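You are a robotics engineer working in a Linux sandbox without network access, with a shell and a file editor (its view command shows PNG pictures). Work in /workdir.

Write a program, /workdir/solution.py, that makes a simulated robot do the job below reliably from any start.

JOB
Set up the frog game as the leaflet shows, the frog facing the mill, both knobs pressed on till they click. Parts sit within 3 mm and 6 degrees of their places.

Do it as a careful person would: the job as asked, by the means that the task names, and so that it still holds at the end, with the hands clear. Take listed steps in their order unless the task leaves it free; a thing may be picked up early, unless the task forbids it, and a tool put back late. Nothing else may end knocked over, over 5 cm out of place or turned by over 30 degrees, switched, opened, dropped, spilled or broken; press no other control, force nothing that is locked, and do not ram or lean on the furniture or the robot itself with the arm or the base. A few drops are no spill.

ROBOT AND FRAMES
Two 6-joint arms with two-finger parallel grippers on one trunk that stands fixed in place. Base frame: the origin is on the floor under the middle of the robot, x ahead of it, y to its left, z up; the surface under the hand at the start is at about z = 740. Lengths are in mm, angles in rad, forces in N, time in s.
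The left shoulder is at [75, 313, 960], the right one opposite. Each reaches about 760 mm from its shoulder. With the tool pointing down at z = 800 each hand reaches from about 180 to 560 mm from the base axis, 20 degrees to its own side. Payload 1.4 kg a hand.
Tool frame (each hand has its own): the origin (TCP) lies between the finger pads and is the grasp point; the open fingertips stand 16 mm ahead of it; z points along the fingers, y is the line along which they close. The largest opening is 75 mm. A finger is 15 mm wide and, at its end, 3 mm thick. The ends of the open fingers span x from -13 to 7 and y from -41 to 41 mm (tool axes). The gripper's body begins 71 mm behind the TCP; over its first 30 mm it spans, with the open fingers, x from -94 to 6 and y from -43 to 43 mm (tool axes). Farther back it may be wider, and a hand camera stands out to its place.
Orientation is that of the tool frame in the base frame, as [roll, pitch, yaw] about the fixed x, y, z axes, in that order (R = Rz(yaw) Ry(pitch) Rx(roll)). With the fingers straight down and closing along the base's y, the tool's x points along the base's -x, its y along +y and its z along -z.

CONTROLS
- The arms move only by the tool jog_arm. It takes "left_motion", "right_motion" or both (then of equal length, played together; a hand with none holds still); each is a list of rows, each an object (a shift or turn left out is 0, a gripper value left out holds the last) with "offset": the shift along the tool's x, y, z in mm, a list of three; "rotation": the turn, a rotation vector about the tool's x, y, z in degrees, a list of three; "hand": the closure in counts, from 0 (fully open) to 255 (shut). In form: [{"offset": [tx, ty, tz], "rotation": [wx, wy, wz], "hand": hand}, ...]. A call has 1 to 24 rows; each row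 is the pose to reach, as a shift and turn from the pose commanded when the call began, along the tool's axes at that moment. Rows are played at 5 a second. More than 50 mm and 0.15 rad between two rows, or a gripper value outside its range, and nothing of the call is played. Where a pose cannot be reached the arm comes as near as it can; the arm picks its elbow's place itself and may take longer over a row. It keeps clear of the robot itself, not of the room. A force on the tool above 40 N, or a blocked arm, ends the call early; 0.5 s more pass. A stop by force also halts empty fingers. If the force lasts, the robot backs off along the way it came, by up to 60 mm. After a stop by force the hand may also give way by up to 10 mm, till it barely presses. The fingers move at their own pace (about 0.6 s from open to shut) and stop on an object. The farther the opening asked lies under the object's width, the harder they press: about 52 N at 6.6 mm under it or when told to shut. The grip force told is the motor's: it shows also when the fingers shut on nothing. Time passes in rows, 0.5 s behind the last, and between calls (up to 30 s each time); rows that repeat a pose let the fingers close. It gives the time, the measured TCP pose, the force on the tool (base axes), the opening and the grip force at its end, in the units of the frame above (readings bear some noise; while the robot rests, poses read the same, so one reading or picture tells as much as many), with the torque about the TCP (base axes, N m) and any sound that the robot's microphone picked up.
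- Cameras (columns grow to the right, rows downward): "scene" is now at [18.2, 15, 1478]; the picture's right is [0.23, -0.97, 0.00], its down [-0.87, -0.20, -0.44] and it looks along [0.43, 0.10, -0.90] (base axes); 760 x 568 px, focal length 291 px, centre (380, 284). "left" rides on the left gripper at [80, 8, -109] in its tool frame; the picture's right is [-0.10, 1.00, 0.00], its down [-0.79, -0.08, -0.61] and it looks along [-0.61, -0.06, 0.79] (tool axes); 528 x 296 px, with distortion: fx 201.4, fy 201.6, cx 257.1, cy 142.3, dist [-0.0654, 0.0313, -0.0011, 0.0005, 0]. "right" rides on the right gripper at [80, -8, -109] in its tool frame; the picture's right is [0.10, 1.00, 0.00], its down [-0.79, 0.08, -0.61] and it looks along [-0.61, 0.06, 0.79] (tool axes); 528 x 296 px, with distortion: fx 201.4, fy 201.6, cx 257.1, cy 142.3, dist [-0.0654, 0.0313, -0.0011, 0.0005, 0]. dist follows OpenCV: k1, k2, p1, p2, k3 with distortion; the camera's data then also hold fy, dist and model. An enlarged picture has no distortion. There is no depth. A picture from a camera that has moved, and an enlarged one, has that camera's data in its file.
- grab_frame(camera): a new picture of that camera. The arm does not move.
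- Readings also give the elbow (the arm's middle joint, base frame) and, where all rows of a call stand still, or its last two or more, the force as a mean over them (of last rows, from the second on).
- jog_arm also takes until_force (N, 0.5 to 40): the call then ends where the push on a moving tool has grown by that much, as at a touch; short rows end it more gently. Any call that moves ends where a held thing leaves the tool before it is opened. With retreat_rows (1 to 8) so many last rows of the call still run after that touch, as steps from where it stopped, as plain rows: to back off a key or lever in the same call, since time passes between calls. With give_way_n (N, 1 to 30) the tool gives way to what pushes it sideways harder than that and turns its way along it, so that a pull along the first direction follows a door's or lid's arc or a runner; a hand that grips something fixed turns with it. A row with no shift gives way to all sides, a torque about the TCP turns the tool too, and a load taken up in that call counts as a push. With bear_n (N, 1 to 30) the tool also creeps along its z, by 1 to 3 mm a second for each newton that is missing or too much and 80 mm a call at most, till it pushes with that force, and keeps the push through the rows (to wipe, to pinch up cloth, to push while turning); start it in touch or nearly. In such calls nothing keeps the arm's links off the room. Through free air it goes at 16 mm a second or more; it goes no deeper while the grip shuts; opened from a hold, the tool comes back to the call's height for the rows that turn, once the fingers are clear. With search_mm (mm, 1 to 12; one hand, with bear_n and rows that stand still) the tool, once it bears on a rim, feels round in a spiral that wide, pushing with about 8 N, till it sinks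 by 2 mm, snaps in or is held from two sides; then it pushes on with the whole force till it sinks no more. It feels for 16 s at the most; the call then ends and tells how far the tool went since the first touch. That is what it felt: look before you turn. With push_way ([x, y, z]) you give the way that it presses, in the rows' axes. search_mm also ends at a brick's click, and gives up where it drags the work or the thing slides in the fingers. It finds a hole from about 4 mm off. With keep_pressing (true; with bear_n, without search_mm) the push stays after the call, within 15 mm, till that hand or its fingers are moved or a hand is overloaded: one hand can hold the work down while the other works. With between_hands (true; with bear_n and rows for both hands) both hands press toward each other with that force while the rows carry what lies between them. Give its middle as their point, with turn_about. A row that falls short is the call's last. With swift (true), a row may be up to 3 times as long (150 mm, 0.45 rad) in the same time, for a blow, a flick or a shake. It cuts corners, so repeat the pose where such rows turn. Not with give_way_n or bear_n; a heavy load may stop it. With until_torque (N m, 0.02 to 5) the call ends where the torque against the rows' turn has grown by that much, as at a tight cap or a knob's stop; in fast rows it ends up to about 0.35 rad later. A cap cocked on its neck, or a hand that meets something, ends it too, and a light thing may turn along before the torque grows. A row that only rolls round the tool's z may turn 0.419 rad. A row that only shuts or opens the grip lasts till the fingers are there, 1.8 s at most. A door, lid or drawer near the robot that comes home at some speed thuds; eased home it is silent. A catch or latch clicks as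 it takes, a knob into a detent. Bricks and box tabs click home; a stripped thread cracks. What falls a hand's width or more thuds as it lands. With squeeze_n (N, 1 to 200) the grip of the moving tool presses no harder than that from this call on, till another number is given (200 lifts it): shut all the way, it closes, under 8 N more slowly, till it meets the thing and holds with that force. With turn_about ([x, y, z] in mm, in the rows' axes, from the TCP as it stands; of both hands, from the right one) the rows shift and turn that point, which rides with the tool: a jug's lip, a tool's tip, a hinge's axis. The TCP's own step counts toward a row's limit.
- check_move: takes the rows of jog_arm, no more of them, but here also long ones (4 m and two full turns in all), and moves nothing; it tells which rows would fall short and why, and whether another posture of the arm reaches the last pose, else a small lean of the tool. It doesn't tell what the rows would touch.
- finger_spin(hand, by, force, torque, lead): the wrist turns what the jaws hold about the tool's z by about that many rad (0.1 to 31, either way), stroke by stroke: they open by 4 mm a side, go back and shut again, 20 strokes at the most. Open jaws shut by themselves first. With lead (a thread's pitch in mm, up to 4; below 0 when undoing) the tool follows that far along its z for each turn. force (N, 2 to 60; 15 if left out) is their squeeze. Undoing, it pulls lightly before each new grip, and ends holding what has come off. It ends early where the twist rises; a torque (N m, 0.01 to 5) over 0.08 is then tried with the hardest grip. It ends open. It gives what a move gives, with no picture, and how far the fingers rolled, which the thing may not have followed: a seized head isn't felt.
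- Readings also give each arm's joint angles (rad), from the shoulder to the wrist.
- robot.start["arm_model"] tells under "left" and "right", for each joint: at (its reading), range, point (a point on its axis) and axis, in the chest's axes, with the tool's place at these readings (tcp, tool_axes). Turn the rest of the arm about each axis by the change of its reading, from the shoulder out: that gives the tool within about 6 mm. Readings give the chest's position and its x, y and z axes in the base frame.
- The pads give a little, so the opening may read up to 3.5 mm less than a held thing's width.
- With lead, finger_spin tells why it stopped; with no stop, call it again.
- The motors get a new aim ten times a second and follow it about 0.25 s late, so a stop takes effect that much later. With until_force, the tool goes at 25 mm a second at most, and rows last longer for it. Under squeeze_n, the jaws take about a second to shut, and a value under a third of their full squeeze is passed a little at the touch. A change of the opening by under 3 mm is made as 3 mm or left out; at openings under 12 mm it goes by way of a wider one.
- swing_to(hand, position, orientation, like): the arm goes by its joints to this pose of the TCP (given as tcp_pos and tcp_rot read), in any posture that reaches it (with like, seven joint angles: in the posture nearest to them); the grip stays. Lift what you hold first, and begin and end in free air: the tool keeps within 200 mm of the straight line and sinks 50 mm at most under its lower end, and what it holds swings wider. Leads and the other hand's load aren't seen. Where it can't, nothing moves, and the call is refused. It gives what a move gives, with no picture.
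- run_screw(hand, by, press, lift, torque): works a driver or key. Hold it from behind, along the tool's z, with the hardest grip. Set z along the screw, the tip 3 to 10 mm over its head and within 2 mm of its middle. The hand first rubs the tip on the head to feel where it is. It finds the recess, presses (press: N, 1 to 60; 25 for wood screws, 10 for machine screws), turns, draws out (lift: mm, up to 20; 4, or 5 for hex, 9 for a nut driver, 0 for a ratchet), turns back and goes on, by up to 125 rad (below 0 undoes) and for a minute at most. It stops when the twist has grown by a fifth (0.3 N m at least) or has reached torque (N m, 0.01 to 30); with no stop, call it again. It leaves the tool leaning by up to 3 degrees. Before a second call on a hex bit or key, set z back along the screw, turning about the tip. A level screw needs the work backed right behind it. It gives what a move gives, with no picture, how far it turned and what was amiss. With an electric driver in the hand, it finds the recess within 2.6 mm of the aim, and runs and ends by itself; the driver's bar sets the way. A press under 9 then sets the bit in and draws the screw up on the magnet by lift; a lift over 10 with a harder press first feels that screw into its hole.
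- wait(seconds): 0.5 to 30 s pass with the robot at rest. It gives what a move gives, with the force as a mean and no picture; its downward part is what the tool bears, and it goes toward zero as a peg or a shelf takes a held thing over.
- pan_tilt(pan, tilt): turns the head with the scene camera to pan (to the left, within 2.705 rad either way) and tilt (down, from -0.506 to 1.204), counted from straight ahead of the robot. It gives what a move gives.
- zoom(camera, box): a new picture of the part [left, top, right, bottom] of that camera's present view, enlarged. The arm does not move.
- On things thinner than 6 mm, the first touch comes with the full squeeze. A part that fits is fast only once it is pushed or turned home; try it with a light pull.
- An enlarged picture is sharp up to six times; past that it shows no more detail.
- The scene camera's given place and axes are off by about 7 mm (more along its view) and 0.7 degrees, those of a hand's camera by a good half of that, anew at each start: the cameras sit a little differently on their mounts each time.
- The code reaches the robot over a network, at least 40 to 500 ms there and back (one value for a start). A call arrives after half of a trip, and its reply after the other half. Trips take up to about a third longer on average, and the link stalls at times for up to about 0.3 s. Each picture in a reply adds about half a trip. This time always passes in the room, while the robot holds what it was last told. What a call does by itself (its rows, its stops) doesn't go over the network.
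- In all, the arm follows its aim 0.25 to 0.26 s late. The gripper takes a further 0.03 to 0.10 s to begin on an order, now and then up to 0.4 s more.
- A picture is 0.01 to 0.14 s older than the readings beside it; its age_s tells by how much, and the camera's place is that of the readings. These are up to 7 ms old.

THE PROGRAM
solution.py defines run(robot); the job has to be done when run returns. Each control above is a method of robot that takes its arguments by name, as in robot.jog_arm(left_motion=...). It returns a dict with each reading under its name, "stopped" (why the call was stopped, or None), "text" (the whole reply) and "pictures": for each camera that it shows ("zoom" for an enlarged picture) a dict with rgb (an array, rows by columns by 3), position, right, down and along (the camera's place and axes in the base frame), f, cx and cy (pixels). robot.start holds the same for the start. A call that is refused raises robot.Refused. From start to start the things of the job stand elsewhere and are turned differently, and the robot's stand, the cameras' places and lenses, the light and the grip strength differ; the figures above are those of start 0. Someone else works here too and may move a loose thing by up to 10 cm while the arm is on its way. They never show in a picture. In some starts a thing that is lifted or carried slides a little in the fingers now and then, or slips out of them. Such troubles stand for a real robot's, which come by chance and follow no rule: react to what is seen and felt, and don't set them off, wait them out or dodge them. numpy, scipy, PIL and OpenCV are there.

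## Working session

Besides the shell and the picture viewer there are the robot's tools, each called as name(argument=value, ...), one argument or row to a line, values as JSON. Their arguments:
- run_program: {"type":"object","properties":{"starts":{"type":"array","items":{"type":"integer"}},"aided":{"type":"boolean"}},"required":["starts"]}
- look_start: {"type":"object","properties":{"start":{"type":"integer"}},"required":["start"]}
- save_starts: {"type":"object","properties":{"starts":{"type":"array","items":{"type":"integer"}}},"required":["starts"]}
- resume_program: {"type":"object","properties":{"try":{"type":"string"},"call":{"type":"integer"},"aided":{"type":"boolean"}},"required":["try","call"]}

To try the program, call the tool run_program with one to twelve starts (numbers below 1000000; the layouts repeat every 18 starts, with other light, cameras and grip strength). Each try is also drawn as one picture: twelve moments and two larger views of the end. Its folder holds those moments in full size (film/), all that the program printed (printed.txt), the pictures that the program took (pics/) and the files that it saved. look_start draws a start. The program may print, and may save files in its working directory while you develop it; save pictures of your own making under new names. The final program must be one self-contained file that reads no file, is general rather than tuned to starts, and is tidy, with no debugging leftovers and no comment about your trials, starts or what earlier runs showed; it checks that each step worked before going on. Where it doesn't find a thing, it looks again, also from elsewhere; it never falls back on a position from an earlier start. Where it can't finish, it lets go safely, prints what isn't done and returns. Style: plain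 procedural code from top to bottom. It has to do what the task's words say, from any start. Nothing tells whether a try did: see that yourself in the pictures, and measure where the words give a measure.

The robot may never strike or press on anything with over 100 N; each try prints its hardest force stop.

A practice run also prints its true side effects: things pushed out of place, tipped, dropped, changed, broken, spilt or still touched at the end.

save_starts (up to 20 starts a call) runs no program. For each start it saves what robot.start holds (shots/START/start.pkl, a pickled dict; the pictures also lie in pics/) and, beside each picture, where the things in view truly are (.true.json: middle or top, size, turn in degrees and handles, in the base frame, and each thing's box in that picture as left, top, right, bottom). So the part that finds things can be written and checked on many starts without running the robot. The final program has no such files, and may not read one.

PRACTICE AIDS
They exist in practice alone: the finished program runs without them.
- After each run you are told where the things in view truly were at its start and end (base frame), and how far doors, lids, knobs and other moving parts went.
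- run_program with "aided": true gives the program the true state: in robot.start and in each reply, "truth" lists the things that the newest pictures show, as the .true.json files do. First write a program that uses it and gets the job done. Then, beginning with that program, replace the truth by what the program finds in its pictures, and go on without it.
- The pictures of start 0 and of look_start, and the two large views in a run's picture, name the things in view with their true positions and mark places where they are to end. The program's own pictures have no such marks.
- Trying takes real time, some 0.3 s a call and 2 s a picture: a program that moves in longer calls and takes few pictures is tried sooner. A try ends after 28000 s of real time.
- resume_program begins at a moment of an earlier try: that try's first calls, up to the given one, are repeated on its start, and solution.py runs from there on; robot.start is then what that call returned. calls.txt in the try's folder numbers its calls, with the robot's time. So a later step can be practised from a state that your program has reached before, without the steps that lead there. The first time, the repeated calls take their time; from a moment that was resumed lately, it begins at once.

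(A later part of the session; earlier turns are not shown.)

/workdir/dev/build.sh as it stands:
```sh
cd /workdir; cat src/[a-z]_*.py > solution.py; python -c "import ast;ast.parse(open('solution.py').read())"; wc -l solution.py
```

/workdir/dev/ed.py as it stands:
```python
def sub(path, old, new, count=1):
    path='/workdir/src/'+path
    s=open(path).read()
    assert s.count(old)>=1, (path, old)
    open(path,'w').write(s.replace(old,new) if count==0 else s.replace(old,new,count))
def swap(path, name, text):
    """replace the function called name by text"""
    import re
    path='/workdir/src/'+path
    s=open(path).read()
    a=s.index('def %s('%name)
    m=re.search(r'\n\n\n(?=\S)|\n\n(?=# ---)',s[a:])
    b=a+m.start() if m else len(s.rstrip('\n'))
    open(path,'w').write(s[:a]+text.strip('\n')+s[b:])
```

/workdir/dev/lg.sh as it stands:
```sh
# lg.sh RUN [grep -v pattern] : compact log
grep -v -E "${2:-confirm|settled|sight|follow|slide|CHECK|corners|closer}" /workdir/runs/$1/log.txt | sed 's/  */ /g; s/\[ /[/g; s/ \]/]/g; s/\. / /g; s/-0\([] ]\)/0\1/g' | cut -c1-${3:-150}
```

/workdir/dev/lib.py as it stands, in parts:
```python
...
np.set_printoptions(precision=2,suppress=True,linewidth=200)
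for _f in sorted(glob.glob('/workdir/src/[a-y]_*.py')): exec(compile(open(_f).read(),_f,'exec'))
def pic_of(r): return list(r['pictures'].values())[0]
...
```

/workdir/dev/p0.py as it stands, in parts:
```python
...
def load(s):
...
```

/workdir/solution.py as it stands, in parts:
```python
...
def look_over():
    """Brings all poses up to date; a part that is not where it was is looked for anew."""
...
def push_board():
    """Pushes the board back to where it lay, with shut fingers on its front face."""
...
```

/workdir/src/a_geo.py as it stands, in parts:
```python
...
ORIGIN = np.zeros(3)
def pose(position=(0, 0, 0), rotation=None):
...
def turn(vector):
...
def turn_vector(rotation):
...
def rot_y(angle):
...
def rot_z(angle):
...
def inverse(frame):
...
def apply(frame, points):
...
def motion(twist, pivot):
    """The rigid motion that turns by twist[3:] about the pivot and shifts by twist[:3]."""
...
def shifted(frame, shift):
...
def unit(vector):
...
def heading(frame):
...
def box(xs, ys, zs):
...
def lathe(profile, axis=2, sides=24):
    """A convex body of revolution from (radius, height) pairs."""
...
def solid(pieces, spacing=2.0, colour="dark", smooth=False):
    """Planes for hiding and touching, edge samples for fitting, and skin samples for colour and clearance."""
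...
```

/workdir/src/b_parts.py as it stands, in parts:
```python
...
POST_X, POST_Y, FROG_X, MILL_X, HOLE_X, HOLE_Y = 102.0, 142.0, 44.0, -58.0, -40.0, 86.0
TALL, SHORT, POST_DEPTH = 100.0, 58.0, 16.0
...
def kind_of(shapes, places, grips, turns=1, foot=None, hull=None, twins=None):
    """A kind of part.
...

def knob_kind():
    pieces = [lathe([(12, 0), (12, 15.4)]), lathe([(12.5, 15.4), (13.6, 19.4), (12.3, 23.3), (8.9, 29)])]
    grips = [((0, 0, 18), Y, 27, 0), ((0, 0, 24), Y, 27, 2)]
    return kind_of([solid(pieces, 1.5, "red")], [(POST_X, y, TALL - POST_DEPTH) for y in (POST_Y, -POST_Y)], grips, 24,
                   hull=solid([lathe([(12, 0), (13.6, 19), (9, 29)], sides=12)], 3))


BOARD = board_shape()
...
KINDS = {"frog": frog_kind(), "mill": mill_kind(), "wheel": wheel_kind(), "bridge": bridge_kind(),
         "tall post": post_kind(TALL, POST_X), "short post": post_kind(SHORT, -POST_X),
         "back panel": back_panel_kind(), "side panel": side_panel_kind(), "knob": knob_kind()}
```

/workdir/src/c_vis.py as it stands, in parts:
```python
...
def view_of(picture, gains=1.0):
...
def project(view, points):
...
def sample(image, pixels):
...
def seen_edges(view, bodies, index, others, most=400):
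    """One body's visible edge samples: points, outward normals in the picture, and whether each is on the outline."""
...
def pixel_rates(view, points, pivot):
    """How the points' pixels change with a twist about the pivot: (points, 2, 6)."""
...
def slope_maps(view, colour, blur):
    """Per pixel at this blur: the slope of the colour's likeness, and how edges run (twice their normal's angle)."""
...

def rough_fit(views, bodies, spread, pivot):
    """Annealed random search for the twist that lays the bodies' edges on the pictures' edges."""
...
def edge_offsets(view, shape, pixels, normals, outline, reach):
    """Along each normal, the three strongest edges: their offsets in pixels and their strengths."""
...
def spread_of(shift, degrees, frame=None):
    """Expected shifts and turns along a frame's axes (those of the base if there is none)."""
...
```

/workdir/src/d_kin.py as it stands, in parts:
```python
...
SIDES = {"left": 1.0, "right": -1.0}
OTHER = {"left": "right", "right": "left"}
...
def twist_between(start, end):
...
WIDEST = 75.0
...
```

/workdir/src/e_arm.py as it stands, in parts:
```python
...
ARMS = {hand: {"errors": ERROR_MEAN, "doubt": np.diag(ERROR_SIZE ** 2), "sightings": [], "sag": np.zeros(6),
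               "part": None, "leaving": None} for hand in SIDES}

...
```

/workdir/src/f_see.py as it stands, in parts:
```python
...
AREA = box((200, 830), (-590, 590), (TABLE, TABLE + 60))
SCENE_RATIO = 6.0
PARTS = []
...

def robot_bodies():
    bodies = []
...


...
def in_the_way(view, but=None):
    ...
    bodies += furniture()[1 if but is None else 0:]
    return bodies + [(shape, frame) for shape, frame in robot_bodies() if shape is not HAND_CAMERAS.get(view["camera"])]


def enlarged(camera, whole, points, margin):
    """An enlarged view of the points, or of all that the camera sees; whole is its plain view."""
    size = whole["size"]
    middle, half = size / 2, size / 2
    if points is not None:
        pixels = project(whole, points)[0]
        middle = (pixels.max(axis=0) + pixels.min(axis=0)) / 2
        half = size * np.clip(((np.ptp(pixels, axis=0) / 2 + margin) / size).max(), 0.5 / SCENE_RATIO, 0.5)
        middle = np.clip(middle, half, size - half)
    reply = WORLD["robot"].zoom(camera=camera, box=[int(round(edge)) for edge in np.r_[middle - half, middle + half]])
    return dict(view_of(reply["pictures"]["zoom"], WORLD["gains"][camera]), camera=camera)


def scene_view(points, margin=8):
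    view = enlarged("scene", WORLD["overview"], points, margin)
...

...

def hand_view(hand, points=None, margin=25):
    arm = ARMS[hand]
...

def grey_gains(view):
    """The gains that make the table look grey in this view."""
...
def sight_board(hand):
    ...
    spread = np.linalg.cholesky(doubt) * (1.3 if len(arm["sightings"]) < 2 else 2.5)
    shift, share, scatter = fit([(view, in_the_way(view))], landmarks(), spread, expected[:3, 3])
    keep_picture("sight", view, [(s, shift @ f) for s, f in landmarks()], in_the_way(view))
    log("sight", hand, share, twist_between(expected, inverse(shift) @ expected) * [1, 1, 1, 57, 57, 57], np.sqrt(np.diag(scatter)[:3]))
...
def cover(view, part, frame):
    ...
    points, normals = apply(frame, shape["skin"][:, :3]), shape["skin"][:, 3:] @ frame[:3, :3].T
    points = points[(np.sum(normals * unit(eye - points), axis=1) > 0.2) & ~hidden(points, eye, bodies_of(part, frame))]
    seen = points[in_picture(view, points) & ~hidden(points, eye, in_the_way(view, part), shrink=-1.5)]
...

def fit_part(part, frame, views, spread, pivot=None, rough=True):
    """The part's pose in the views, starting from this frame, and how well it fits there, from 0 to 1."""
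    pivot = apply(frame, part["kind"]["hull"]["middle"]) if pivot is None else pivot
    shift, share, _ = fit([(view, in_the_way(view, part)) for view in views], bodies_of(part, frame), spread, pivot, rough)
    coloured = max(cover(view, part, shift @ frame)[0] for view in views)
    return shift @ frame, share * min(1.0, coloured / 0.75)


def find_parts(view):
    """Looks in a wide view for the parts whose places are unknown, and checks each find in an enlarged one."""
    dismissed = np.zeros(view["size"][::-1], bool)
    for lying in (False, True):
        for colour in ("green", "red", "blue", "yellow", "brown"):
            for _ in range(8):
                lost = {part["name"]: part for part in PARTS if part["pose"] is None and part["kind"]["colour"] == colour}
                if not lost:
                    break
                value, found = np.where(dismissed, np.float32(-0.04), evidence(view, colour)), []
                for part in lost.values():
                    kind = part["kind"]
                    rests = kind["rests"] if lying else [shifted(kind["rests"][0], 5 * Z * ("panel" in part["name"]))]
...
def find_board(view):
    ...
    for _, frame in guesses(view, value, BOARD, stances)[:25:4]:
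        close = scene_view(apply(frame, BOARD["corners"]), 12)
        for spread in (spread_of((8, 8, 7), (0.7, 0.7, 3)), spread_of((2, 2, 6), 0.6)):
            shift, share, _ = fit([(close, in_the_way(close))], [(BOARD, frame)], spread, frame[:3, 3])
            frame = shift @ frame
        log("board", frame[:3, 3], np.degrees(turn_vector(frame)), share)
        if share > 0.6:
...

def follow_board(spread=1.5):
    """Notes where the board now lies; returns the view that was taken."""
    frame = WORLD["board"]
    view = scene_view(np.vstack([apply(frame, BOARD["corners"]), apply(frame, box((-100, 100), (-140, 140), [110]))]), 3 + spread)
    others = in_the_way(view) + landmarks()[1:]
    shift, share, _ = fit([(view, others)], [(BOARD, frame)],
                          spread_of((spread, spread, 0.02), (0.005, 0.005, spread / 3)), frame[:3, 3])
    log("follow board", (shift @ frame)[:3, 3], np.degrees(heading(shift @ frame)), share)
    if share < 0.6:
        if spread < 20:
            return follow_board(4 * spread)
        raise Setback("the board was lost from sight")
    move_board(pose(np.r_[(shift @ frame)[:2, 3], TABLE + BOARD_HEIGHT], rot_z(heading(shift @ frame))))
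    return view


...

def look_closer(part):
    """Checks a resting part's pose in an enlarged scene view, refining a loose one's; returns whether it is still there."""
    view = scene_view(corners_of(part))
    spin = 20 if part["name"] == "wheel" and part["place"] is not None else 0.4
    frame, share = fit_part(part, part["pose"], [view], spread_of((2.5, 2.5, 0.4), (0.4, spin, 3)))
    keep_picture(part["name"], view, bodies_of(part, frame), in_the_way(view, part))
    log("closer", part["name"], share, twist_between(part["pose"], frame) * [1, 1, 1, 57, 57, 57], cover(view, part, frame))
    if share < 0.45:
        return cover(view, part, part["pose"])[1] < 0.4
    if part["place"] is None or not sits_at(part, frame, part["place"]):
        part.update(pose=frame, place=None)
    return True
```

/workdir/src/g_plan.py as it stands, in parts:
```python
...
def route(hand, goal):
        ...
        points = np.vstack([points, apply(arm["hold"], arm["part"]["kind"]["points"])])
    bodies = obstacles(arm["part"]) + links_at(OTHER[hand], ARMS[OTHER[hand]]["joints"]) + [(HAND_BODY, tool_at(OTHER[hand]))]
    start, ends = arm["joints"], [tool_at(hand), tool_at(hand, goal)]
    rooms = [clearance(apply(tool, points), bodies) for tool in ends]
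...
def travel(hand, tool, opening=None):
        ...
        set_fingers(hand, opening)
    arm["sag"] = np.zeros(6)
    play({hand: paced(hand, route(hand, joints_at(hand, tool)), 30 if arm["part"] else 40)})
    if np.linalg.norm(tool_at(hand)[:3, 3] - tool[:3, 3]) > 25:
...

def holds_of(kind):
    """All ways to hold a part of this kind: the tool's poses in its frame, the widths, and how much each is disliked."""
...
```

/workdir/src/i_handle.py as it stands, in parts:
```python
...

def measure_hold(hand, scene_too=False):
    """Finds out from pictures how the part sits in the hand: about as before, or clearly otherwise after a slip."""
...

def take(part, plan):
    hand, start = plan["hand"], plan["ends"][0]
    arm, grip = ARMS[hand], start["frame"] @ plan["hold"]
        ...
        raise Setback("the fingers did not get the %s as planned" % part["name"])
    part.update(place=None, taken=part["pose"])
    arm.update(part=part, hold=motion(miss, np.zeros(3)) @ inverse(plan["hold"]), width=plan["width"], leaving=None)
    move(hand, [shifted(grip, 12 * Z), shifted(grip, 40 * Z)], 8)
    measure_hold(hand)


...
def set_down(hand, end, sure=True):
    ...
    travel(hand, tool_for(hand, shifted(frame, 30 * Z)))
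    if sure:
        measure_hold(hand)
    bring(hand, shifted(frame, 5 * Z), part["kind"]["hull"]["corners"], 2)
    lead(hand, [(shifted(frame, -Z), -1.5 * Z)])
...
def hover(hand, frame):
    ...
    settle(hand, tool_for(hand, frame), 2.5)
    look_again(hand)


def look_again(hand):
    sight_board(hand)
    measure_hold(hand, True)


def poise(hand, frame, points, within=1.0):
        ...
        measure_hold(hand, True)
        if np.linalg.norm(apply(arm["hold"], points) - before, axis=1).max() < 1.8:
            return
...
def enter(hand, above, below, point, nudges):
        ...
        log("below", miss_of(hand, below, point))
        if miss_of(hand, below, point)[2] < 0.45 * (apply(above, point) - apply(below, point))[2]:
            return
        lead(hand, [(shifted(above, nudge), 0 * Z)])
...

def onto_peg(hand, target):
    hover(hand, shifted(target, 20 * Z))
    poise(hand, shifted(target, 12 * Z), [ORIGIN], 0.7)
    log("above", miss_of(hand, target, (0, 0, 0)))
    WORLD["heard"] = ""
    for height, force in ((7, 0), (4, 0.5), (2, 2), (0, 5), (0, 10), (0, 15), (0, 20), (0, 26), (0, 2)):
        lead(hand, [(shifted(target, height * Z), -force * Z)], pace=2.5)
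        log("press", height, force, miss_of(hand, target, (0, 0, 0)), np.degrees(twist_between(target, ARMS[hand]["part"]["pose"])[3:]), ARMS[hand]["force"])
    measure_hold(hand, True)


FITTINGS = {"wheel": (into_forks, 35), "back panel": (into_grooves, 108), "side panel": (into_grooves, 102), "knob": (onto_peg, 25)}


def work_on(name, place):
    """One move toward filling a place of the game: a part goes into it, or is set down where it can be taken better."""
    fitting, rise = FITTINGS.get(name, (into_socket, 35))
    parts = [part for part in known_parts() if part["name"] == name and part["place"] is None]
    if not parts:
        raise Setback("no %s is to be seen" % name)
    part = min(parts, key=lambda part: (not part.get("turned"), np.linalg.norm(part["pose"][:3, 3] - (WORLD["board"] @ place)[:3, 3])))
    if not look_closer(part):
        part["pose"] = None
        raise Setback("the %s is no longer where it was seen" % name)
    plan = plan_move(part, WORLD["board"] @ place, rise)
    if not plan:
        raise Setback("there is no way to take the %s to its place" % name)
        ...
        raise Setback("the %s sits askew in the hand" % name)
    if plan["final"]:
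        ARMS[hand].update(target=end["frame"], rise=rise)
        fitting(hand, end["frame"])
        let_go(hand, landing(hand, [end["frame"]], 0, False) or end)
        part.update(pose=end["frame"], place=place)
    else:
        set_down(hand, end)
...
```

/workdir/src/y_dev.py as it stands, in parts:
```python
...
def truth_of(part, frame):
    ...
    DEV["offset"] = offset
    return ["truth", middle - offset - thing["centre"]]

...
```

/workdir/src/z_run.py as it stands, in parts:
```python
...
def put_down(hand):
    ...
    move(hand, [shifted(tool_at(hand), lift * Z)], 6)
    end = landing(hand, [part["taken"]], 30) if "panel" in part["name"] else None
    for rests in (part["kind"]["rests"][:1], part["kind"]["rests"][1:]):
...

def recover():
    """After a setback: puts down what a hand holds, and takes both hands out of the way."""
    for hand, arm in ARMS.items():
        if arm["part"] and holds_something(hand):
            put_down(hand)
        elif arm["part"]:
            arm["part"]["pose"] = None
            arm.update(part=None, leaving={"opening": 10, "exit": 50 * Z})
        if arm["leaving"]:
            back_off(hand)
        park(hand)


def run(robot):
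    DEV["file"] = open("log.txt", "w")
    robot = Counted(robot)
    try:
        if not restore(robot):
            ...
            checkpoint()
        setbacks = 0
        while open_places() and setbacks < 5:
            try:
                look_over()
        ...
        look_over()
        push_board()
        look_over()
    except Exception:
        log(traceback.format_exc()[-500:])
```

View /workdir/dev/m.png

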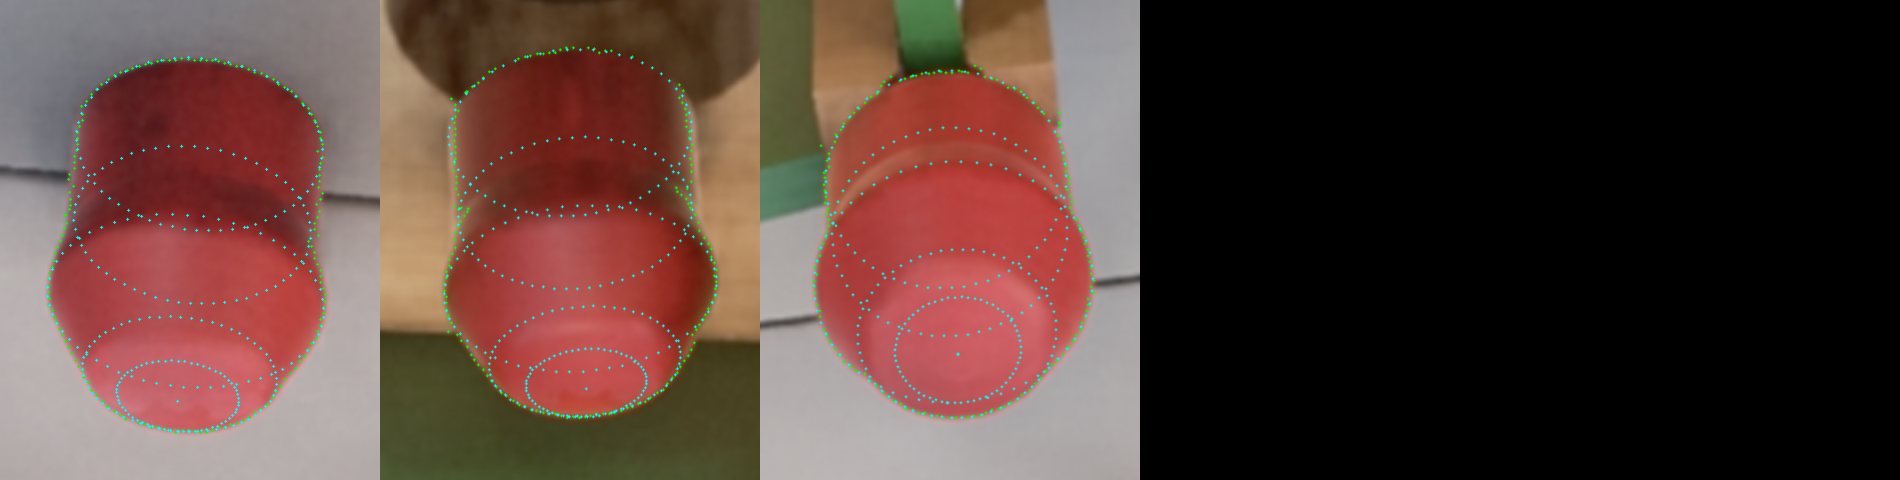

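```bash
cd /workdir; cp -r src src_014
python - <<'E'
exec(open('/workdir/dev/ed.py').read())
swap('b_parts.py','knob_kind','''
def knob_kind():
    pieces = [lathe([(12, 0), (12, 12)]), lathe([(12, 12), (13.5, 18.7), (9.3, 26.5), (5, 28.5), (1, 29)])]
    grips = [((0, 0, 18), Y, 27, 0), ((0, 0, 24), Y, 27, 2)]
    return kind_of([solid(pieces, 1.5, "red", True)], [(POST_X, y, TALL - POST_DEPTH) for y in (POST_Y, -POST_Y)], grips, 24,
                   hull=solid([lathe([(12, 0), (13.6, 19), (8, 29)], sides=12)], 3))
''')
swap('c_vis.py','rough_fit','''
def rough_fit(view, bodies, others, spread, pivot):
    """Annealed random search for the twist that lays the bodies' edges on the picture's edges."""
    dice = np.random.default_rng(1)
    terms = []
    for index, (shape, _) in enumerate(bodies):
        points, normals, outline = seen_edges(view, bodies, index, others, 160)
        if len(points) > 3:
            doubled = np.c_[normals[:, 0] ** 2 - normals[:, 1] ** 2, 2 * normals[:, 0] * normals[:, 1]]
            terms.append((shape["colour"], points, np.c_[normals * outline[:, None], doubled].astype(np.float32)))
    if not terms:
        return np.zeros(6)
    rates = (pixel_rates(view, np.vstack([term[1] for term in terms]), pivot) @ spread).reshape(-1, 6)
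    leverage = rates.T @ rates / len(rates)
    trials = dice.normal(size=(1500, 6)) * dice.uniform(0.2, 1.3, (1500, 1))
    for blur in [blur for blur in (12.0, 8.0, 5.0, 3.0, 2.0) if blur < np.sqrt(2 * np.trace(leverage)) / 2.2] + [1.3]:
        for step in (1.0, 0.45):
            twists = trials @ spread.T
            rotations = Rotation.from_rotvec(twists[:, 3:]).as_matrix()
            score = 0
            for colour, points, directions in terms:
                moved = (points - pivot) @ rotations.transpose(0, 2, 1) + (pivot + twists[:, None, :3])
                score = score + np.einsum("tpk,pk->t", sample(slope_maps(view, colour, blur), project(view, moved)[0]), directions)
            best = trials[np.argsort(0.004 * np.sum(trials ** 2, axis=1) - 2 * score / len(rates))[:25]]
            # New trials scatter widely in the directions that hardly move the pixels.
            scatter = np.linalg.cholesky(np.linalg.inv(leverage / (0.5 * step * blur) ** 2 + 4 * np.eye(6)))
            trials = np.vstack([best, np.repeat(best, 16, axis=0) + dice.normal(size=(400, 6)) @ scatter.T])
    return spread @ best[0]
''')
swap('c_vis.py','fit','''
def fit(view, bodies, others, spread, pivot, rough=True):
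    """Moves the bodies together till their edges, where the others do not hide them, lie on those of the view.

    spread (6 x 6) turns unit noise into the twists about the pivot that are to be expected.
    Returns the twist, its covariance, the share of edge samples that found their edge, and how many were in sight.
    """
    twist = rough_fit(view, bodies, others, spread, pivot) if rough else np.zeros(6)
    prior = np.linalg.inv(spread @ spread.T)
    for reach, widths in ((5, (2.5, 1.8, 1.3)), (3, (1.2, 0.9, 0.7)), (3, (0.7, 0.6, 0.6))):
        moved = [(shape, motion(twist, pivot) @ frame) for shape, frame in bodies]
        rates, offsets, strengths, weights = [], [], [], []
        for index, (shape, _) in enumerate(moved):
            points, normals, outline = seen_edges(view, moved, index, others)
            if len(points):
                found = edge_offsets(view, shape, project(view, points)[0], normals, outline, reach)
                rates.append(np.einsum("pk,pkj->pj", normals, pixel_rates(view, points, pivot + twist[:3])))
                offsets.append(found[0])
                strengths.append(found[1])
                weights.append(np.full(len(points), min(1.0, 60 / len(points))))
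        if sum(map(len, rates)) < 12:
            return np.zeros(6), spread @ spread.T, 0.0, 0
        rates, offsets, strengths, weights = map(np.concatenate, (rates, offsets, strengths, weights))
        change = np.zeros(6)
        for width in np.repeat(widths, 2):
            misses = offsets - (rates @ change)[:, None]
            belief = strengths * np.exp(-0.5 * (misses / width) ** 2)
            belief /= belief.sum(axis=1, keepdims=True) + 0.12
            weight = weights / min(width, 1.0) ** 2
            knowledge = prior + rates.T @ (rates * (weight * belief.sum(axis=1))[:, None])
            change = np.linalg.solve(knowledge, rates.T @ (weight * np.sum(belief * offsets, axis=1)) - prior @ twist)
        twist = np.r_[twist[:3] + change[:3], turn_vector(turn(change[3:]) @ turn(twist[3:]))]
    misses = offsets - (rates @ change)[:, None]
    share = np.mean(np.max(np.minimum(2.5 * strengths, 1) * np.exp(-0.5 * (misses / 0.9) ** 2), axis=1))
    return twist, np.linalg.inv(knowledge), share, len(rates)
''')
f='f_see.py'
sub(f,'''    shift, share, scatter = fit([(view, in_the_way(view))], landmarks(), spread, expected[:3, 3])
''','''    twist, scatter, share, _ = fit(view, landmarks(), in_the_way(view), spread, expected[:3, 3])
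    shift = motion(twist, expected[:3, 3])
''')
sub(f,'''            shift, share, _ = fit([(close, in_the_way(close))], [(BOARD, frame)], spread, frame[:3, 3])
            frame = shift @ frame
''','''            twist, _, share, _ = fit(close, [(BOARD, frame)], in_the_way(close), spread, frame[:3, 3])
            frame = motion(twist, frame[:3, 3]) @ frame
''')
swap(f,'follow_board','''
def follow_board(spread=1.5):
    """Notes where the board now lies."""
    frame = WORLD["board"]
    view = scene_view(apply(frame, BOARD["corners"]), 8 + spread)
    twist, _, share, _ = fit(view, [(BOARD, frame)], in_the_way(view) + landmarks()[1:],
                             spread_of((spread, spread, 0.02), (0.005, 0.005, spread / 3)), frame[:3, 3])
    log("follow board", frame[:3, 3] + twist[:3], np.degrees(heading(frame) + twist[5]), share)
    if share > 0.6:
        move_board(pose(frame[:3, 3] + twist[:3] * (1, 1, 0), rot_z(heading(frame) + twist[5])))
    elif spread < 50:
        follow_board(3.5 * spread)
    else:
        raise Setback("the board was lost from sight")
''')
swap(f,'fit_part','''
def fit_part(part, frame, views, spread, pivot=None, rough=True):
    """The part's pose in the views, starting from this frame, and how well it fits there, from 0 to 1.

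    Each view in turn adds what it shows; where there are several, each camera's pose may be a little off.
    """
    pivot = apply(frame, part["kind"]["hull"]["middle"]) if pivot is None else pivot
    doubt, shares, counts = spread @ spread.T, [], []
    for view in views:
        both = doubt + spread_of(0.5, 0.2) ** 2 * (len(views) > 1)
        twist, scatter, share, count = fit(view, bodies_of(part, frame), in_the_way(view, part), np.linalg.cholesky(both), pivot, rough)
        coloured, visible = cover(view, part, motion(twist, pivot) @ frame)
        shares.append(share * (min(1.0, coloured / 0.75) if visible else 0.7))
        counts.append(min(count, 150) + 1e-6)
        gain = doubt @ np.linalg.inv(both)
        twist, doubt = gain @ twist, doubt - gain @ (both - scatter) @ gain.T
        frame, pivot = motion(twist, pivot) @ frame, pivot + twist[:3]
    DEV["shares"] = [(round(s, 2), int(c)) for s, c in zip(shares, counts)]
    return frame, np.average(shares, weights=counts)
''')
sub(f,"unit(eye - points), axis=1) > 0.2) & ~hidden","unit(eye - points), axis=1) > 0.35) & ~hidden")
E
grep -n "fit(" src/*.py | grep -v "def " | cut -c1-140; sh dev/lg.sh 014_start0 "confirm|settled|sight|follow|slide|CHECK|corners" 150 | awk '$1>=831 && $1<=872'
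```

```text
src/c_vis.py:185:    twist = rough_fit(view, bodies, others, spread, pivot) if rough else np.zeros(6)
src/f_see.py:112:    twist, scatter, share, _ = fit(view, landmarks(), in_the_way(view), spread, expected[:3, 3])
src/f_see.py:207:        twist, scatter, share, count = fit(view, bodies_of(part, frame), in_the_way(view, part), np.linalg.cholesky(both), 
src/f_see.py:292:            twist, _, share, _ = fit(close, [(BOARD, frame)], in_the_way(close), spread, frame[:3, 3])
src/f_see.py:324:    twist, _, share, _ = fit(view, [(BOARD, frame)], in_the_way(view) + landmarks()[1:],
831 closer knob 0.75 [0.4 -0.3 0 -0.5 -1 -0.7] (1.00 1.00)
831 PLAN knob right 1.72 True 27 [-4.6 0 28.2] [2.4 0 -9.7] (49 49)
833 approach knob 0.71 [0.8 -3.6 -2.8 -0.7 -0.3 0.5]
839 hold knob (0.39 0.53 0.52 0.34) 25.90 [-3.6 1.7 1.5 -2.6 -2 0.6] (truth [6 -2.7 -4.3])
844 hold knob (0.51 0.58 0.54 0.48) 25.90 [2.7 -1.2 -3.2 3.5 3.2 -4.3] (truth [1 0.3 -2.2])
851 hold knob (0.60 0.59 0.54 0.47) 25.90 [0.1 0 -0.1 0.2 0.2 0.4] (truth [0.2 0.6 -0.6])
851 above [0.5 -0.6 11.9]
852 press 7 0 [-0.8 -0.6 9.1] [0.2 0.2 -0.5] [1.9 0.5 0.8]
853 press 4 0.50 [-0.9 -0.8 5.7] [0.1 0.1 -0.5] [0.2 -0.4 0.2]
854 press 2 2 [-2 -1.5 1.1] [0.1 0.1 -0.6] [1.4 0.5 -0.7]
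855 press 0 5 [-0.3 -1.2 -1.9] [0 0.1 -0.5] [-1.2 -0.2 0.2]
856 press 0 10 [-0.6 -1.3 -3.2] [-0.2 0.1 -0.6] [3.1 1 8.1]
857 HEARD snap
857 press 0 15 [0.2 -2.5 -4.8] [-0.2 0 -0.6] [1 0.9 12.7]
858 press 0 20 [-0.2 -2.6 -5.8] [-0.4 0.1 -0.6] [0.4 1.1 20.5]
859 press 0 26 [-2.6 -3.5 -8.3] [-0.5 0.2 -0.6] [-0.5 1.1 26.]
860 press 0 2 [1.6 -0.6 -1.5] [-0.1 -0.2 -0.4] [-1.2 0 -1.]
862 hold knob (0.66 0.65 0.61 0.27) 25.90 [1 0 -1.1 0.1 0.2 -0.8] (truth [-0.2 1.5 -0.6])
868 closer knob 0.69 [-3.3 0.8 0.2 -0.2 -0.6 0.8] (1.00 1.00)
871 closer bridge 0.71 [0.8 -0.2 -0.2 0 -0.4 0.2] (0.64 0.96)
872 closer knob 0.71 [-0.1 0.1 0.3 -0.2 -0.5 0.5] (1.00 1.00)
872 PLAN knob right 1.62 True 27 [-4.6 0 28.2] [2.4 0 -9.7] (49 49)
```

```bash
cd /workdir; python - <<'E'
exec(open('/workdir/dev/ed.py').read())
f='f_see.py'
swap(f,'robot_bodies','''
def arm_bodies(hand, joints, opening):
    tool = tool_at(hand, joints)
    return fingers_at(tool, opening) + [(HAND_BODY, tool), (HAND_CAMERAS[hand], tool)] + links_at(hand, joints + ARMS[hand]["errors"][:6])
''')
sub(f,'''    return bodies + [(shape, frame) for shape, frame in robot_bodies() if shape is not HAND_CAMERAS.get(view["camera"])]''',
'''    bodies += [body for hand, arm in ARMS.items() for body in arm_bodies(hand, arm["joints"], arm["opening"])]
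    return [body for body in bodies if body[0] is not HAND_CAMERAS.get(view["camera"])]''')
swap(f,'enlarged','''
def enlarged(camera, whole, points, margin):
    """An enlarged view of the points and a margin (mm) around them, or of all that the camera sees; whole is its plain view."""
    size = whole["size"]
    middle, half = size / 2, size / 2
    if points is not None:
        pixels, depths = project(whole, points)
        middle = (pixels.max(axis=0) + pixels.min(axis=0)) / 2
        needed = np.ptp(pixels, axis=0) / 2 + margin * whole["f"] / max(depths.mean(), 50)
        half = size * np.clip((needed / size).max(), 0.5 / SHARPEST_ZOOM, 0.5)
        middle = np.clip(middle, half, size - half)
    reply = WORLD["robot"].zoom(camera=camera, box=[int(round(edge)) for edge in np.r_[middle - half, middle + half]])
    return dict(view_of(reply["pictures"]["zoom"], WORLD["gains"][camera]), camera=camera)
''')
sub(f,'SCENE_RATIO = 6.0','SHARPEST_ZOOM = 6.0')
sub(f,'def scene_view(points, margin=8):','def scene_view(points, margin=20):')
sub(f,'def hand_view(hand, points=None, margin=25):','def hand_view(hand, points=None, margin=18):')
sub(f,'BOARD["corners"]), 12)','BOARD["corners"]), 30)')
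sub(f,'BOARD["corners"]), 8 + spread)','BOARD["corners"]), 20 + 2 * spread)')
sub(f,'''        gain = doubt @ np.linalg.inv(both)
''','''        gain = doubt @ np.linalg.inv(both) * (shares[-1] > 0.3)
''')
sub(f,'''def grey_gains(''','''def watchers_views(points):
    return [hand_view(hand, points) for hand, arm in ARMS.items() if arm["watching"]]


def grey_gains(''')
swap(f,'look_closer','''
def look_closer(part):
    """Checks a resting part's pose in enlarged views, refining a loose one's; returns whether it is still there."""
    views = watchers_views(corners_of(part)) + [scene_view(corners_of(part))]
    rise, lean = (0.4, 0.4) if len(views) == 1 else (2, 2)
    spin = 20 if part["name"] == "wheel" and part["place"] is not None else lean
    frame, share = fit_part(part, part["pose"], views, spread_of((2.5, 2.5, rise), (lean, spin, 3)))
    for view in views: keep_picture(part["name"], view, bodies_of(part, frame), in_the_way(view, part))
    log("closer", part["name"], DEV["shares"], twist_between(part["pose"], frame) * [1, 1, 1, 57, 57, 57], truth_of(part, frame))
    if share < 0.45:
        return cover(views[-1], part, part["pose"])[1] < 0.4
    if part["place"] is None or not (sits_at(part, frame, part["place"]) or part["name"] == "knob"):
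        part.update(pose=frame, place=None)
    return True
''')
sub('e_arm.py','''"part": None, "leaving": None}''','''"part": None, "leaving": None, "watching": False}''')
g='g_plan.py'
sub(g,'''    bodies = obstacles(arm["part"]) + links_at(OTHER[hand], ARMS[OTHER[hand]]["joints"]) + [(HAND_BODY, tool_at(OTHER[hand]))]
''','''    other = ARMS[OTHER[hand]]
    bodies = obstacles(arm["part"]) + arm_bodies(OTHER[hand], other["joints"], other["opening"])
''')
sub(g,'''    arm["sag"] = np.zeros(6)
    play({hand: paced(hand, route''','''    arm.update(sag=np.zeros(6), watching=False)
    play({hand: paced(hand, route''')
sub(g,'''def holds_of(kind):''','''def insight(hand, tool, part, frame, others):
    """How closely the hand's camera would fix the part's pose from here: the inverse of the twist's covariance."""
    view = dict(ARMS[hand]["mount"], pose=tool @ ARMS[hand]["mount"]["pose"])
    points, normals, _ = seen_edges(view, bodies_of(part, frame), 0, [body for body in others if body[0] is not HAND_CAMERAS[hand]], 120)
    rates = np.einsum("pk,pkj->pj", normals, pixel_rates(view, points, frame[:3, 3]))
    return rates.T @ rates / 4


def lookouts(hand, spot):
    """The tool poses within the arm's reach from which its camera looks at a spot past the fingers."""
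    tools = []
    for bearing, slope, aside in box(*map(np.radians, (np.arange(0, 360, 20), (15, 28, 42), (-25, 0, 25)))):
        tool = upright_tool(spot, bearing + aside, 1.19 - slope)
        sight = rot_z(bearing) @ rot_y(slope) @ X
        tools += [shifted(tool, -distance * sight - tool[:3, :3] @ LENS) for distance in (240, 320, 420)]
    tools = np.array(tools)
    return tools[reach(hand, tools)[1] > 15]


def watch(worker, part, frames, hold, busy):
    """Sends the idle hand to where its camera adds most to the working hand's sight of the part at these poses.

    It keeps clear of the working arm at those poses and at the tool poses in busy.
    """
    hand, spot = OTHER[worker], apply(frames[0], part["kind"]["hull"]["middle"])
    working = [arm_bodies(worker, joints_at(worker, tool), 45) for tool in [frame @ hold for frame in frames] + busy]
    things = obstacles(part)
    taken = sum(working, []) + [(part["kind"]["hull"], frame) for frame in frames + [part["pose"]]]
    known = [np.linalg.inv(spread_of(3, 3) ** 2) + insight(worker, frame @ hold, part, frame, things + bodies)
             for frame, bodies in zip(frames, working)]
    scale = np.r_[np.ones(3), np.full(3, 0.5 * part["kind"]["hull"]["radius"] ** 2)]
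    options = []
    for tool in lookouts(hand, spot):
        points, own = apply(tool, hand_points(hand, WIDEST)), arm_bodies(hand, reach(hand, tool)[0], WIDEST)
        links = np.vstack([apply(frame, outer_points(shape)) for shape, frame in own[-2:]])
        room = min(clearance(points, things, 30) + 20, clearance(points, taken, 70), clearance(links, taken, 40) + 30)
        if room > 42:
            doubts = [np.linalg.inv(before + insight(hand, tool, part, frame, things + bodies + own))
                      for before, frame, bodies in zip(known, frames, working)]
            options.append((np.average([np.sqrt(np.diag(doubt) @ scale) for doubt in doubts], weights=(3, 1)) - room / 200, tool))
    for cost, tool in sorted(options, key=lambda option: option[0])[:3]:
        log("watch", hand, len(options), cost, tool[:3, 3] - spot, tool[:3, 2] * 10)
        travel(hand, tool, WIDEST)
        if sight_board(hand):
            ARMS[hand]["watching"] = True
            return


def holds_of(kind):''')
h='i_handle.py'
swap(h,'measure_hold','''
def measure_hold(hand, watched=True):
    """Finds out from pictures how the part sits in the hand: about as before, or clearly otherwise after a slip."""
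    arm = ARMS[hand]
    part = arm["part"]
    if not holds_something(hand):
        raise Setback("the %s is not in the hand" % part["name"])
    views = (watched and watchers_views(corners_of(part)) or [scene_view(corners_of(part))]) + [hand_view(hand, corners_of(part))]
    tool, fits = tool_at(hand), []
    wobble = 2.5 if part["name"] in ("frog", "knob", "wheel") else 0.7
    for size, order, handicap in ((1, -1, 0), (1, 1, 0.01), (3, 1, 0.04), (3, -1, 0.04), (10, 1, 0.08), (10, -1, 0.08)):
        if not fits or max(fits)[0] < 0.85 - 2 * handicap:
            spread = spread_of((1.3 * size, 1, 1.3 * size), (wobble, max(wobble, 1.5 * size), wobble), tool)
            frame, share = fit_part(part, tool @ arm["hold"], views[::order], spread, tool[:3, 3])
            fits.append((share - handicap, len(fits), frame, DEV["shares"][::order]))
    share, _, frame, shares = max(fits)
    for view in views: keep_picture(part["name"], view, bodies_of(part, frame), in_the_way(view, part))
    log("hold", part["name"], len(fits), max(fits)[1], shares, twist_between(arm["hold"], inverse(tool) @ frame) * [1, 1, 1, 57, 57, 57], truth_of(part, frame))
    if share < 0.4:
        raise Setback("the %s does not sit in the hand as it should" % part["name"])
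    arm["hold"], part["pose"] = inverse(tool) @ frame, frame
    return views
''')
sub(h,'measure_hold(hand, True)','measure_hold(hand)',0)
sub(h,'''    move(hand, [shifted(grip, 12 * Z), shifted(grip, 40 * Z)], 8)
    measure_hold(hand)
''','''    move(hand, [shifted(grip, 12 * Z), shifted(grip, lift_for(hand, part["taken"]) * Z)], 8)
    measure_hold(hand, False)
''')
sub(h,'''def take(part, plan):''','''def lift_for(hand, frame):
    """How far the held part has to rise from this pose to be clear of all around it."""
    part = ARMS[hand]["part"]
    points, bodies = apply(frame, part["kind"]["points"]), obstacles(part)
    return next((lift for lift in range(40, 110, 10) if clearance(points + lift * Z, bodies) > 9), 110)


def take(part, plan):''')
sub(h,'''    if sure:
        measure_hold(hand)
''','''    if sure:
        measure_hold(hand, False)
''')
sub(h,'''    sight_board(hand)
    measure_hold(hand)
''','''    sight_board(hand)
    return measure_hold(hand)
''')
sub(h,'''    look_again(hand)


def look_again''','''    return look_again(hand)


def look_again''')
sub(h,'''        if np.linalg.norm(apply(arm["hold"], points) - before, axis=1).max() < 1.8:''','''        if np.linalg.norm(apply(arm["hold"], points) - before, axis=1).max() < 1.3 * within:''')
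sub(h,'''        if miss_of(hand, below, point)[2] < 0.45 * (apply(above, point) - apply(below, point))[2]:
''','''        miss = miss_of(hand, below, point)
        if miss[2] < 0.45 * (apply(above, point) - apply(below, point))[2] and np.linalg.norm(miss[:2]) < 4:
''')
swap(h,'onto_peg','''
def onto_peg(hand, target):
    """Sets the knob on its post's peg and presses ever harder till it clicks."""
    hover(hand, shifted(target, 24 * Z))
    post = min((part for part in PARTS if part["name"] == "tall post" and part["place"] is not None),
               key=lambda part: np.linalg.norm(part["pose"][:3, 3] - target[:3, 3]))
    top = apply(post["pose"], box((-12, 12), (-12, 12), (TALL - 35, TALL + 10)))
    views = watchers_views(top) + [hand_view(hand, top)]
    seen, share = fit_part(post, post["pose"], views, spread_of(1.5, 0.7), target[:3, 3])
    for view in views: keep_picture(post["name"], view, bodies_of(post, seen), in_the_way(view, post))
    log("peg", DEV["shares"], apply(seen, TALL * Z) - target[:3, 3])
    seat = shifted(target, apply(seen, TALL * Z) - target[:3, 3]) if share > 0.5 else target
    enter(hand, shifted(seat, 12 * Z), shifted(seat, 2 * Z), ORIGIN, [ORIGIN, ORIGIN] + [1.2 * way for way in (X, Y, -X, -Y)])
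    WORLD["heard"] = ""
    for force in (4, 10, 15, 20, 25, 30, 34):
        lead(hand, [(seat, -force * Z)], pace=2.5)
        log("press", force, miss_of(hand, seat), np.degrees(twist_between(seat, ARMS[hand]["part"]["pose"])[3:]), ARMS[hand]["force"])
        clicked = "snap" in WORLD["heard"] or "click" in WORLD["heard"]
        if clicked or np.linalg.norm(miss_of(hand, seat)) > 6 + force:
            break
    lead(hand, [(target, -3 * Z), (target, -Z)], pace=2.5)
    if not clicked:
        raise Setback("the knob does not click")
''')
sub(h,'''    take(part, plan)
    end = landing(hand, [plan["ends"][1]["frame"]], rise if plan["final"] else 30)''','''    if plan["final"]:
        (start, end), hold = plan["ends"], plan["hold"]
        watch(hand, part, [shifted(end["frame"], 0.6 * rise * Z), end["frame"]], hold,
              [shifted(at["frame"], shift) @ hold for at, shift in ((start, 0 * Z), (start, start["exit"]), (end, rise * Z), (end, end["exit"]))])
    take(part, plan)
    end = landing(hand, [plan["ends"][1]["frame"]], rise if plan["final"] else 30)''')
sub(h,'''    if not look_closer(part):
        part.update(pose=None, place=None)


def clear_path''','''    if ARMS[OTHER[hand]]["watching"]:
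        sight_board(OTHER[hand])
    if not look_closer(part):
        part.update(pose=None, place=None)
    park(OTHER[hand])


def clear_path''')
E
cat dev/p0.py; sed -n '/^def lift_for/,/^def tool_for/p' src/i_handle.py | head -12
```

```text
from lib import *
NAMES={'cast frog':'frog','mill frame':'mill','paddle wheel':'wheel','post knob':'knob'}
def truth_parts(things):
    out=[]
    for t in things:
        n=NAMES.get(t['name'],t['name'])
        if n not in KINDS: continue
        yaw=np.radians(t['yaw']+(0 if n=='side panel' else 90)); k=KINDS[n]
        F=pose((t['centre'][0],t['centre'][1],t['foot_top_z'][0]),rot_z(yaw))@k['rests'][0]
        if n=='frog': F=F@pose((5,0,0))
        out.append({'name':n,'kind':k,'pose':F,'place':None})
    return out
def load(s):
    T=json.load(open(f'/workdir/shots/{s}/pics/000_scene.true.json'))['things']
    for c in ('left','right'):
        T+=[t for t in json.load(open(f'/workdir/shots/{s}/pics/000_{c}.true.json'))['things'] if all(t['centre']!=u['centre'] for u in T)]
    return truth_parts(T)
RISE={'back panel':100,'side panel':100}
if __name__=='__main__':
  bx=float(sys.argv[1]); by=float(sys.argv[2])
  for h in SIDES: set_errors(h,ERROR_MEAN)
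  for s in map(int,sys.argv[3:]):
    PARTS[:]=load(s); WORLD.pop('rack',None); place_rack(); WORLD.setdefault('rack',pose((540,260,740))); WORLD['board']=pose((bx,by,774)); line=''; t0=time.time()
    for p in PARTS:
        if clearance(apply(p['pose'],p['kind']['points']),furniture()[:1],25,0)<12: p['pose']=shifted(p['pose'],free_spots(p)[0]-p['pose'][:3,3]*[1,1,0]-740*Z); line+='(moved %s) '%p['name']
    for n,k in KINDS.items():
        for i,place in enumerate(k['places']):
            c=[p for p in PARTS if p['name']==n and p['place'] is None]
            if not c: continue
            p=min(c,key=lambda p:p['pose'][0,3]); line+=n[:2]+n[-2:]*0+':'
            for _ in range(3):
                m=plan_move(p,WORLD['board']@place,RISE.get(n,35))
                if not m: line+='FAIL%s'%p['pose'][:2,3].round(); break
                T=m['ends'][0]['frame']@m['hold']; sk=np.degrees(wrapped(heading(m['ends'][0]['frame'])-heading(p['pose']),2*np.pi/len(k['twins']))); p['pose']=m['ends'][1]['frame']
                line+='%s%.0f/%.0f'%(m['hand'][0],m['cost'],np.degrees(np.arcsin(-T[2,0])))+('w%.0f'%m['width'] if m['width']!=k['grips'][0][2] else '')+('s%.0f'%sk if abs(sk)>1 else '')
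                if m['final']: break
                line+='>'
            p['pose']=WORLD['board']@place; p['place']=i; line+=' '
    print(s,'%.0fs'%(time.time()-t0),line,flush=True)
def lift_for(hand, frame):
    """How far the held part has to rise from this pose to be clear of all around it."""
    part = ARMS[hand]["part"]
    points, bodies = apply(frame, part["kind"]["points"]), obstacles(part)
    return next((lift for lift in range(40, 110, 10) if clearance(points + lift * Z, bodies) > 9), 110)


def take(part, plan):
    hand, start = plan["hand"], plan["ends"][0]
    arm, grip = ARMS[hand], start["frame"] @ plan["hold"]
    travel(hand, shifted(grip, start["exit"]), start["opening"])
    view = hand_view(hand, corners_of(part))
```

```bash
cd /workdir; sh dev/build.sh; cat > dev/p2.py <<'E'
import glob,sys,pickle,json,time
import numpy as np
np.set_printoptions(precision=2,suppress=True,linewidth=200)
for _f in sorted(glob.glob('/workdir/src/[a-y]_*.py')): exec(compile(open(_f).read(),_f,'exec'))
_s=open('/workdir/dev/p0.py').read(); exec(_s[_s.index('NAMES='):_s.index('RISE=')])
st=pickle.load(open('/workdir/runs/014_start3/state_88.pkl','rb'))
for h in SIDES:
    ARMS[h]['mount']=st['arms'][h]['mount']; set_errors(h,ERROR_MEAN)
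OUT=[]
def log(*a):
    if a[0]=='watch': OUT.append('%d/%.1f/%s'%(a[2],a[3],'%.0f,%.0f'%(np.degrees(np.arctan2(a[4][1],a[4][0])),np.linalg.norm(a[4]))))
def travel(*a): pass
def sight_board(h): return True
for s in map(int,sys.argv[1:]):
    PARTS[:]=load(s); WORLD.pop('rack',None); place_rack(); WORLD.setdefault('rack',pose((540,260,740))); WORLD['board']=pose((375,-15,774)); line=''; t0=time.time()
    for p in PARTS:
        if clearance(apply(p['pose'],p['kind']['points']),furniture()[:1],25,0)<12: p['pose']=shifted(p['pose'],free_spots(p)[0]-p['pose'][:3,3]*[1,1,0]-740*Z)
    tw=0
    for n,k in KINDS.items():
        for i,place in enumerate(k['places']):
            c=[p for p in PARTS if p['name']==n and p['place'] is None]
            if not c: continue
            p=min(c,key=lambda p:np.linalg.norm(p['pose'][:3,3]-(WORLD['board']@place)[:3,3])); rise=FITTINGS.get(n,(0,35))[1]
            for _ in range(3):
                m=plan_move(p,WORLD['board']@place,rise)
                if not m: line+='FAIL'; break
                if m['final']:
                    (start,end),hold=m['ends'],m['hold']; OUT[:]=[]; t1=time.time()
                    watch(m['hand'],p,[shifted(end["frame"], 0.6 * rise * Z), end["frame"]], hold,
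                      [shifted(at["frame"], shift) @ hold for at, shift in ((start, 0 * Z), (start, start["exit"]), (end, rise * Z), (end, end["exit"]))])
                    tw+=time.time()-t1; line+='%s%s:%s '%(n[:2],m['hand'][0].upper(),OUT[0] if OUT else 'NONE'); break
                p['pose']=m['ends'][1]['frame']
            p['pose']=WORLD['board']@place; p['place']=place
    print(s,'%.0fs %.0fs'%(time.time()-t0,tw),line,flush=True)
E
(python dev/p2.py 0 1 2 > dev/o1.txt 2>&1 &  python dev/p2.py 3 4 5 > dev/o2.txt 2>&1; wait); cat dev/o1.txt dev/o2.txt
```

```text
2025 solution.py
Traceback (most recent call last):
  File "/workdir/dev/p2.py", line 6, in <module>
    st=pickle.load(open('/workdir/runs/014_start3/state_88.pkl','rb'))
                   ~~~~^^^^^^^^^^^^^^^^^^^^^^^^^^^^^^^^^^^^^^^^^^^^^^
FileNotFoundError: [Errno 2] No such file or directory: '/workdir/runs/014_start3/state_88.pkl'
Traceback (most recent call last):
  File "/workdir/dev/p2.py", line 6, in <module>
    st=pickle.load(open('/workdir/runs/014_start3/state_88.pkl','rb'))
                   ~~~~^^^^^^^^^^^^^^^^^^^^^^^^^^^^^^^^^^^^^^^^^^^^^^
FileNotFoundError: [Errno 2] No such file or directory: '/workdir/runs/014_start3/state_88.pkl'
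```

```bash
cd /workdir; sed -i 's/state_88/state_108/' dev/p2.py; (python dev/p2.py 0 1 2 > dev/o1.txt 2>&1 &  python dev/p2.py 3 4 5 > dev/o2.txt 2>&1; wait); cat dev/o1.txt dev/o2.txt
```

```text
0 11s 7s frR:34/0.8/117,211 miR:39/0.6/63,211 whR:24/0.6/132,306 brR:22/1.4/108,306 brR:43/0.8/63,211 taL:67/1.2/-179,209 taL:43/1.2/-137,211 shL:9/1.1/-63,211 shL:30/1.0/-48,306 baL:49/1.5/-157,211 siL:14/1.4/-83,211 siL:53/1.4/-117,211 knR:41/1.0/157,211 knR:39/1.0/137,211 
1 10s 7s frR:34/0.8/117,211 miR:41/0.7/43,211 whR:24/0.6/132,306 brR:22/1.4/108,306 brR:38/1.4/152,306 taL:69/1.1/-179,209 taL:40/1.6/-63,211 shL:6/1.0/-108,306 shL:30/1.0/-48,306 baL:49/1.5/-157,211 siL:14/1.4/-83,211 siL:53/1.4/-117,211 knR:41/1.0/157,211 knR:38/1.0/117,211 
2 10s 7s frR:34/0.8/117,211 miR:39/0.6/63,211 whR:24/0.6/132,306 brR:27/0.7/63,211 brR:32/1.4/152,306 taL:71/1.1/-179,209 shL:6/1.0/-108,306 shL:40/0.9/-101,209 baL:49/1.0/-157,211 siL:14/1.4/-83,211 siL:53/0.7/-117,211 knR:41/0.9/157,211 knR:39/1.0/137,211 
3 12s 8s frR:34/0.8/117,211 miR:41/0.7/43,211 whR:24/0.6/132,306 brR:22/1.4/108,306 brR:43/1.4/43,211 taL:81/1.1/-112,138 taL:48/0.8/-117,211 shL:6/1.0/-108,306 shL:39/0.9/-83,211 baL:49/1.5/-157,211 siL:14/1.4/-83,211 siL:53/1.4/-117,211 knR:41/1.0/157,211 knR:39/1.0/137,211 
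4 10s 8s frR:34/0.8/117,211 miR:41/0.7/43,211 whR:24/0.6/132,306 brR:22/1.4/108,306 brR:44/0.7/99,209 taL:80/1.1/-112,138 taL:43/1.2/-137,211 shL:6/1.0/-108,306 shL:30/1.0/-48,306 baL:49/1.5/-157,211 siL:14/1.4/-83,211 siL:53/1.4/-117,211 knR:41/1.0/157,211 knR:39/1.0/137,211 
5 14s 9s frR:35/0.9/117,211 miR:39/0.6/63,211 whR:24/0.6/132,306 brR:28/0.7/43,211 brR:30/1.4/152,306 taL:63/1.1/-179,209 taL:38/1.2/-63,211 shL:6/1.0/-108,306 shL:30/1.0/-48,306 baL:49/1.5/-157,211 siL:14/1.4/-83,211 siL:53/1.4/-117,211 knR:41/1.0/157,211 knR:39/1.0/137,211 
```

```bash
cd /workdir; python - <<'E'
exec(open('/workdir/dev/ed.py').read())
h='i_handle.py'
sub(h,'''    part.update(place=None, taken=part["pose"])
''','''    part["place"], resting = None, part["pose"]
    part.setdefault("first pose", resting)
''')
sub(h,'''shifted(grip, lift_for(hand, part["taken"]) * Z)''','''shifted(grip, lift_for(hand, resting) * Z)''')
z='z_run.py'
sub(z,'''[part["taken"]]''','''[part["first pose"]]''')
swap(z,'recover','''
def recover():
    """After a setback: puts down what a hand holds, and takes both hands out of the way."""
    for hand in sorted(SIDES, key=lambda hand: not ARMS[hand]["watching"]) * 3:
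        arm = ARMS[hand]
        try:
            if arm["part"] and holds_something(hand):
                put_down(hand)
            elif arm["part"]:
                arm["part"]["pose"] = None
                arm.update(part=None, leaving={"opening": 10, "exit": 50 * Z})
            if arm["leaving"]:
                back_off(hand)
            park(hand)
        except Setback as setback:
            log("SETBACK in recovery", setback)
''')
sub(z,'''        setbacks = 0
        while open_places() and setbacks < 5:
''','''        setbacks, rounds = 0, 0
        while open_places() and setbacks < 6 and rounds < 28 and not any(arm["part"] for arm in ARMS.values()):
            rounds += 1
''')
sub(z,'''        push_board()
        look_over()
''','''        push_board()
        look_over()
        log("END", [name for name, _ in open_places()], DEV["time"])
''')
sub('y_dev.py','''    return ["truth", middle - offset - thing["centre"]]''','''    return middle - offset - thing["centre"]''')
E
sh dev/build.sh; python -c "import ast;ast.parse(open('/workdir/solution.py').read())"; python -m pyflakes solution.py 2>&1 | head
```

```text
2032 solution.py
python3.13: No module named pyflakes
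```

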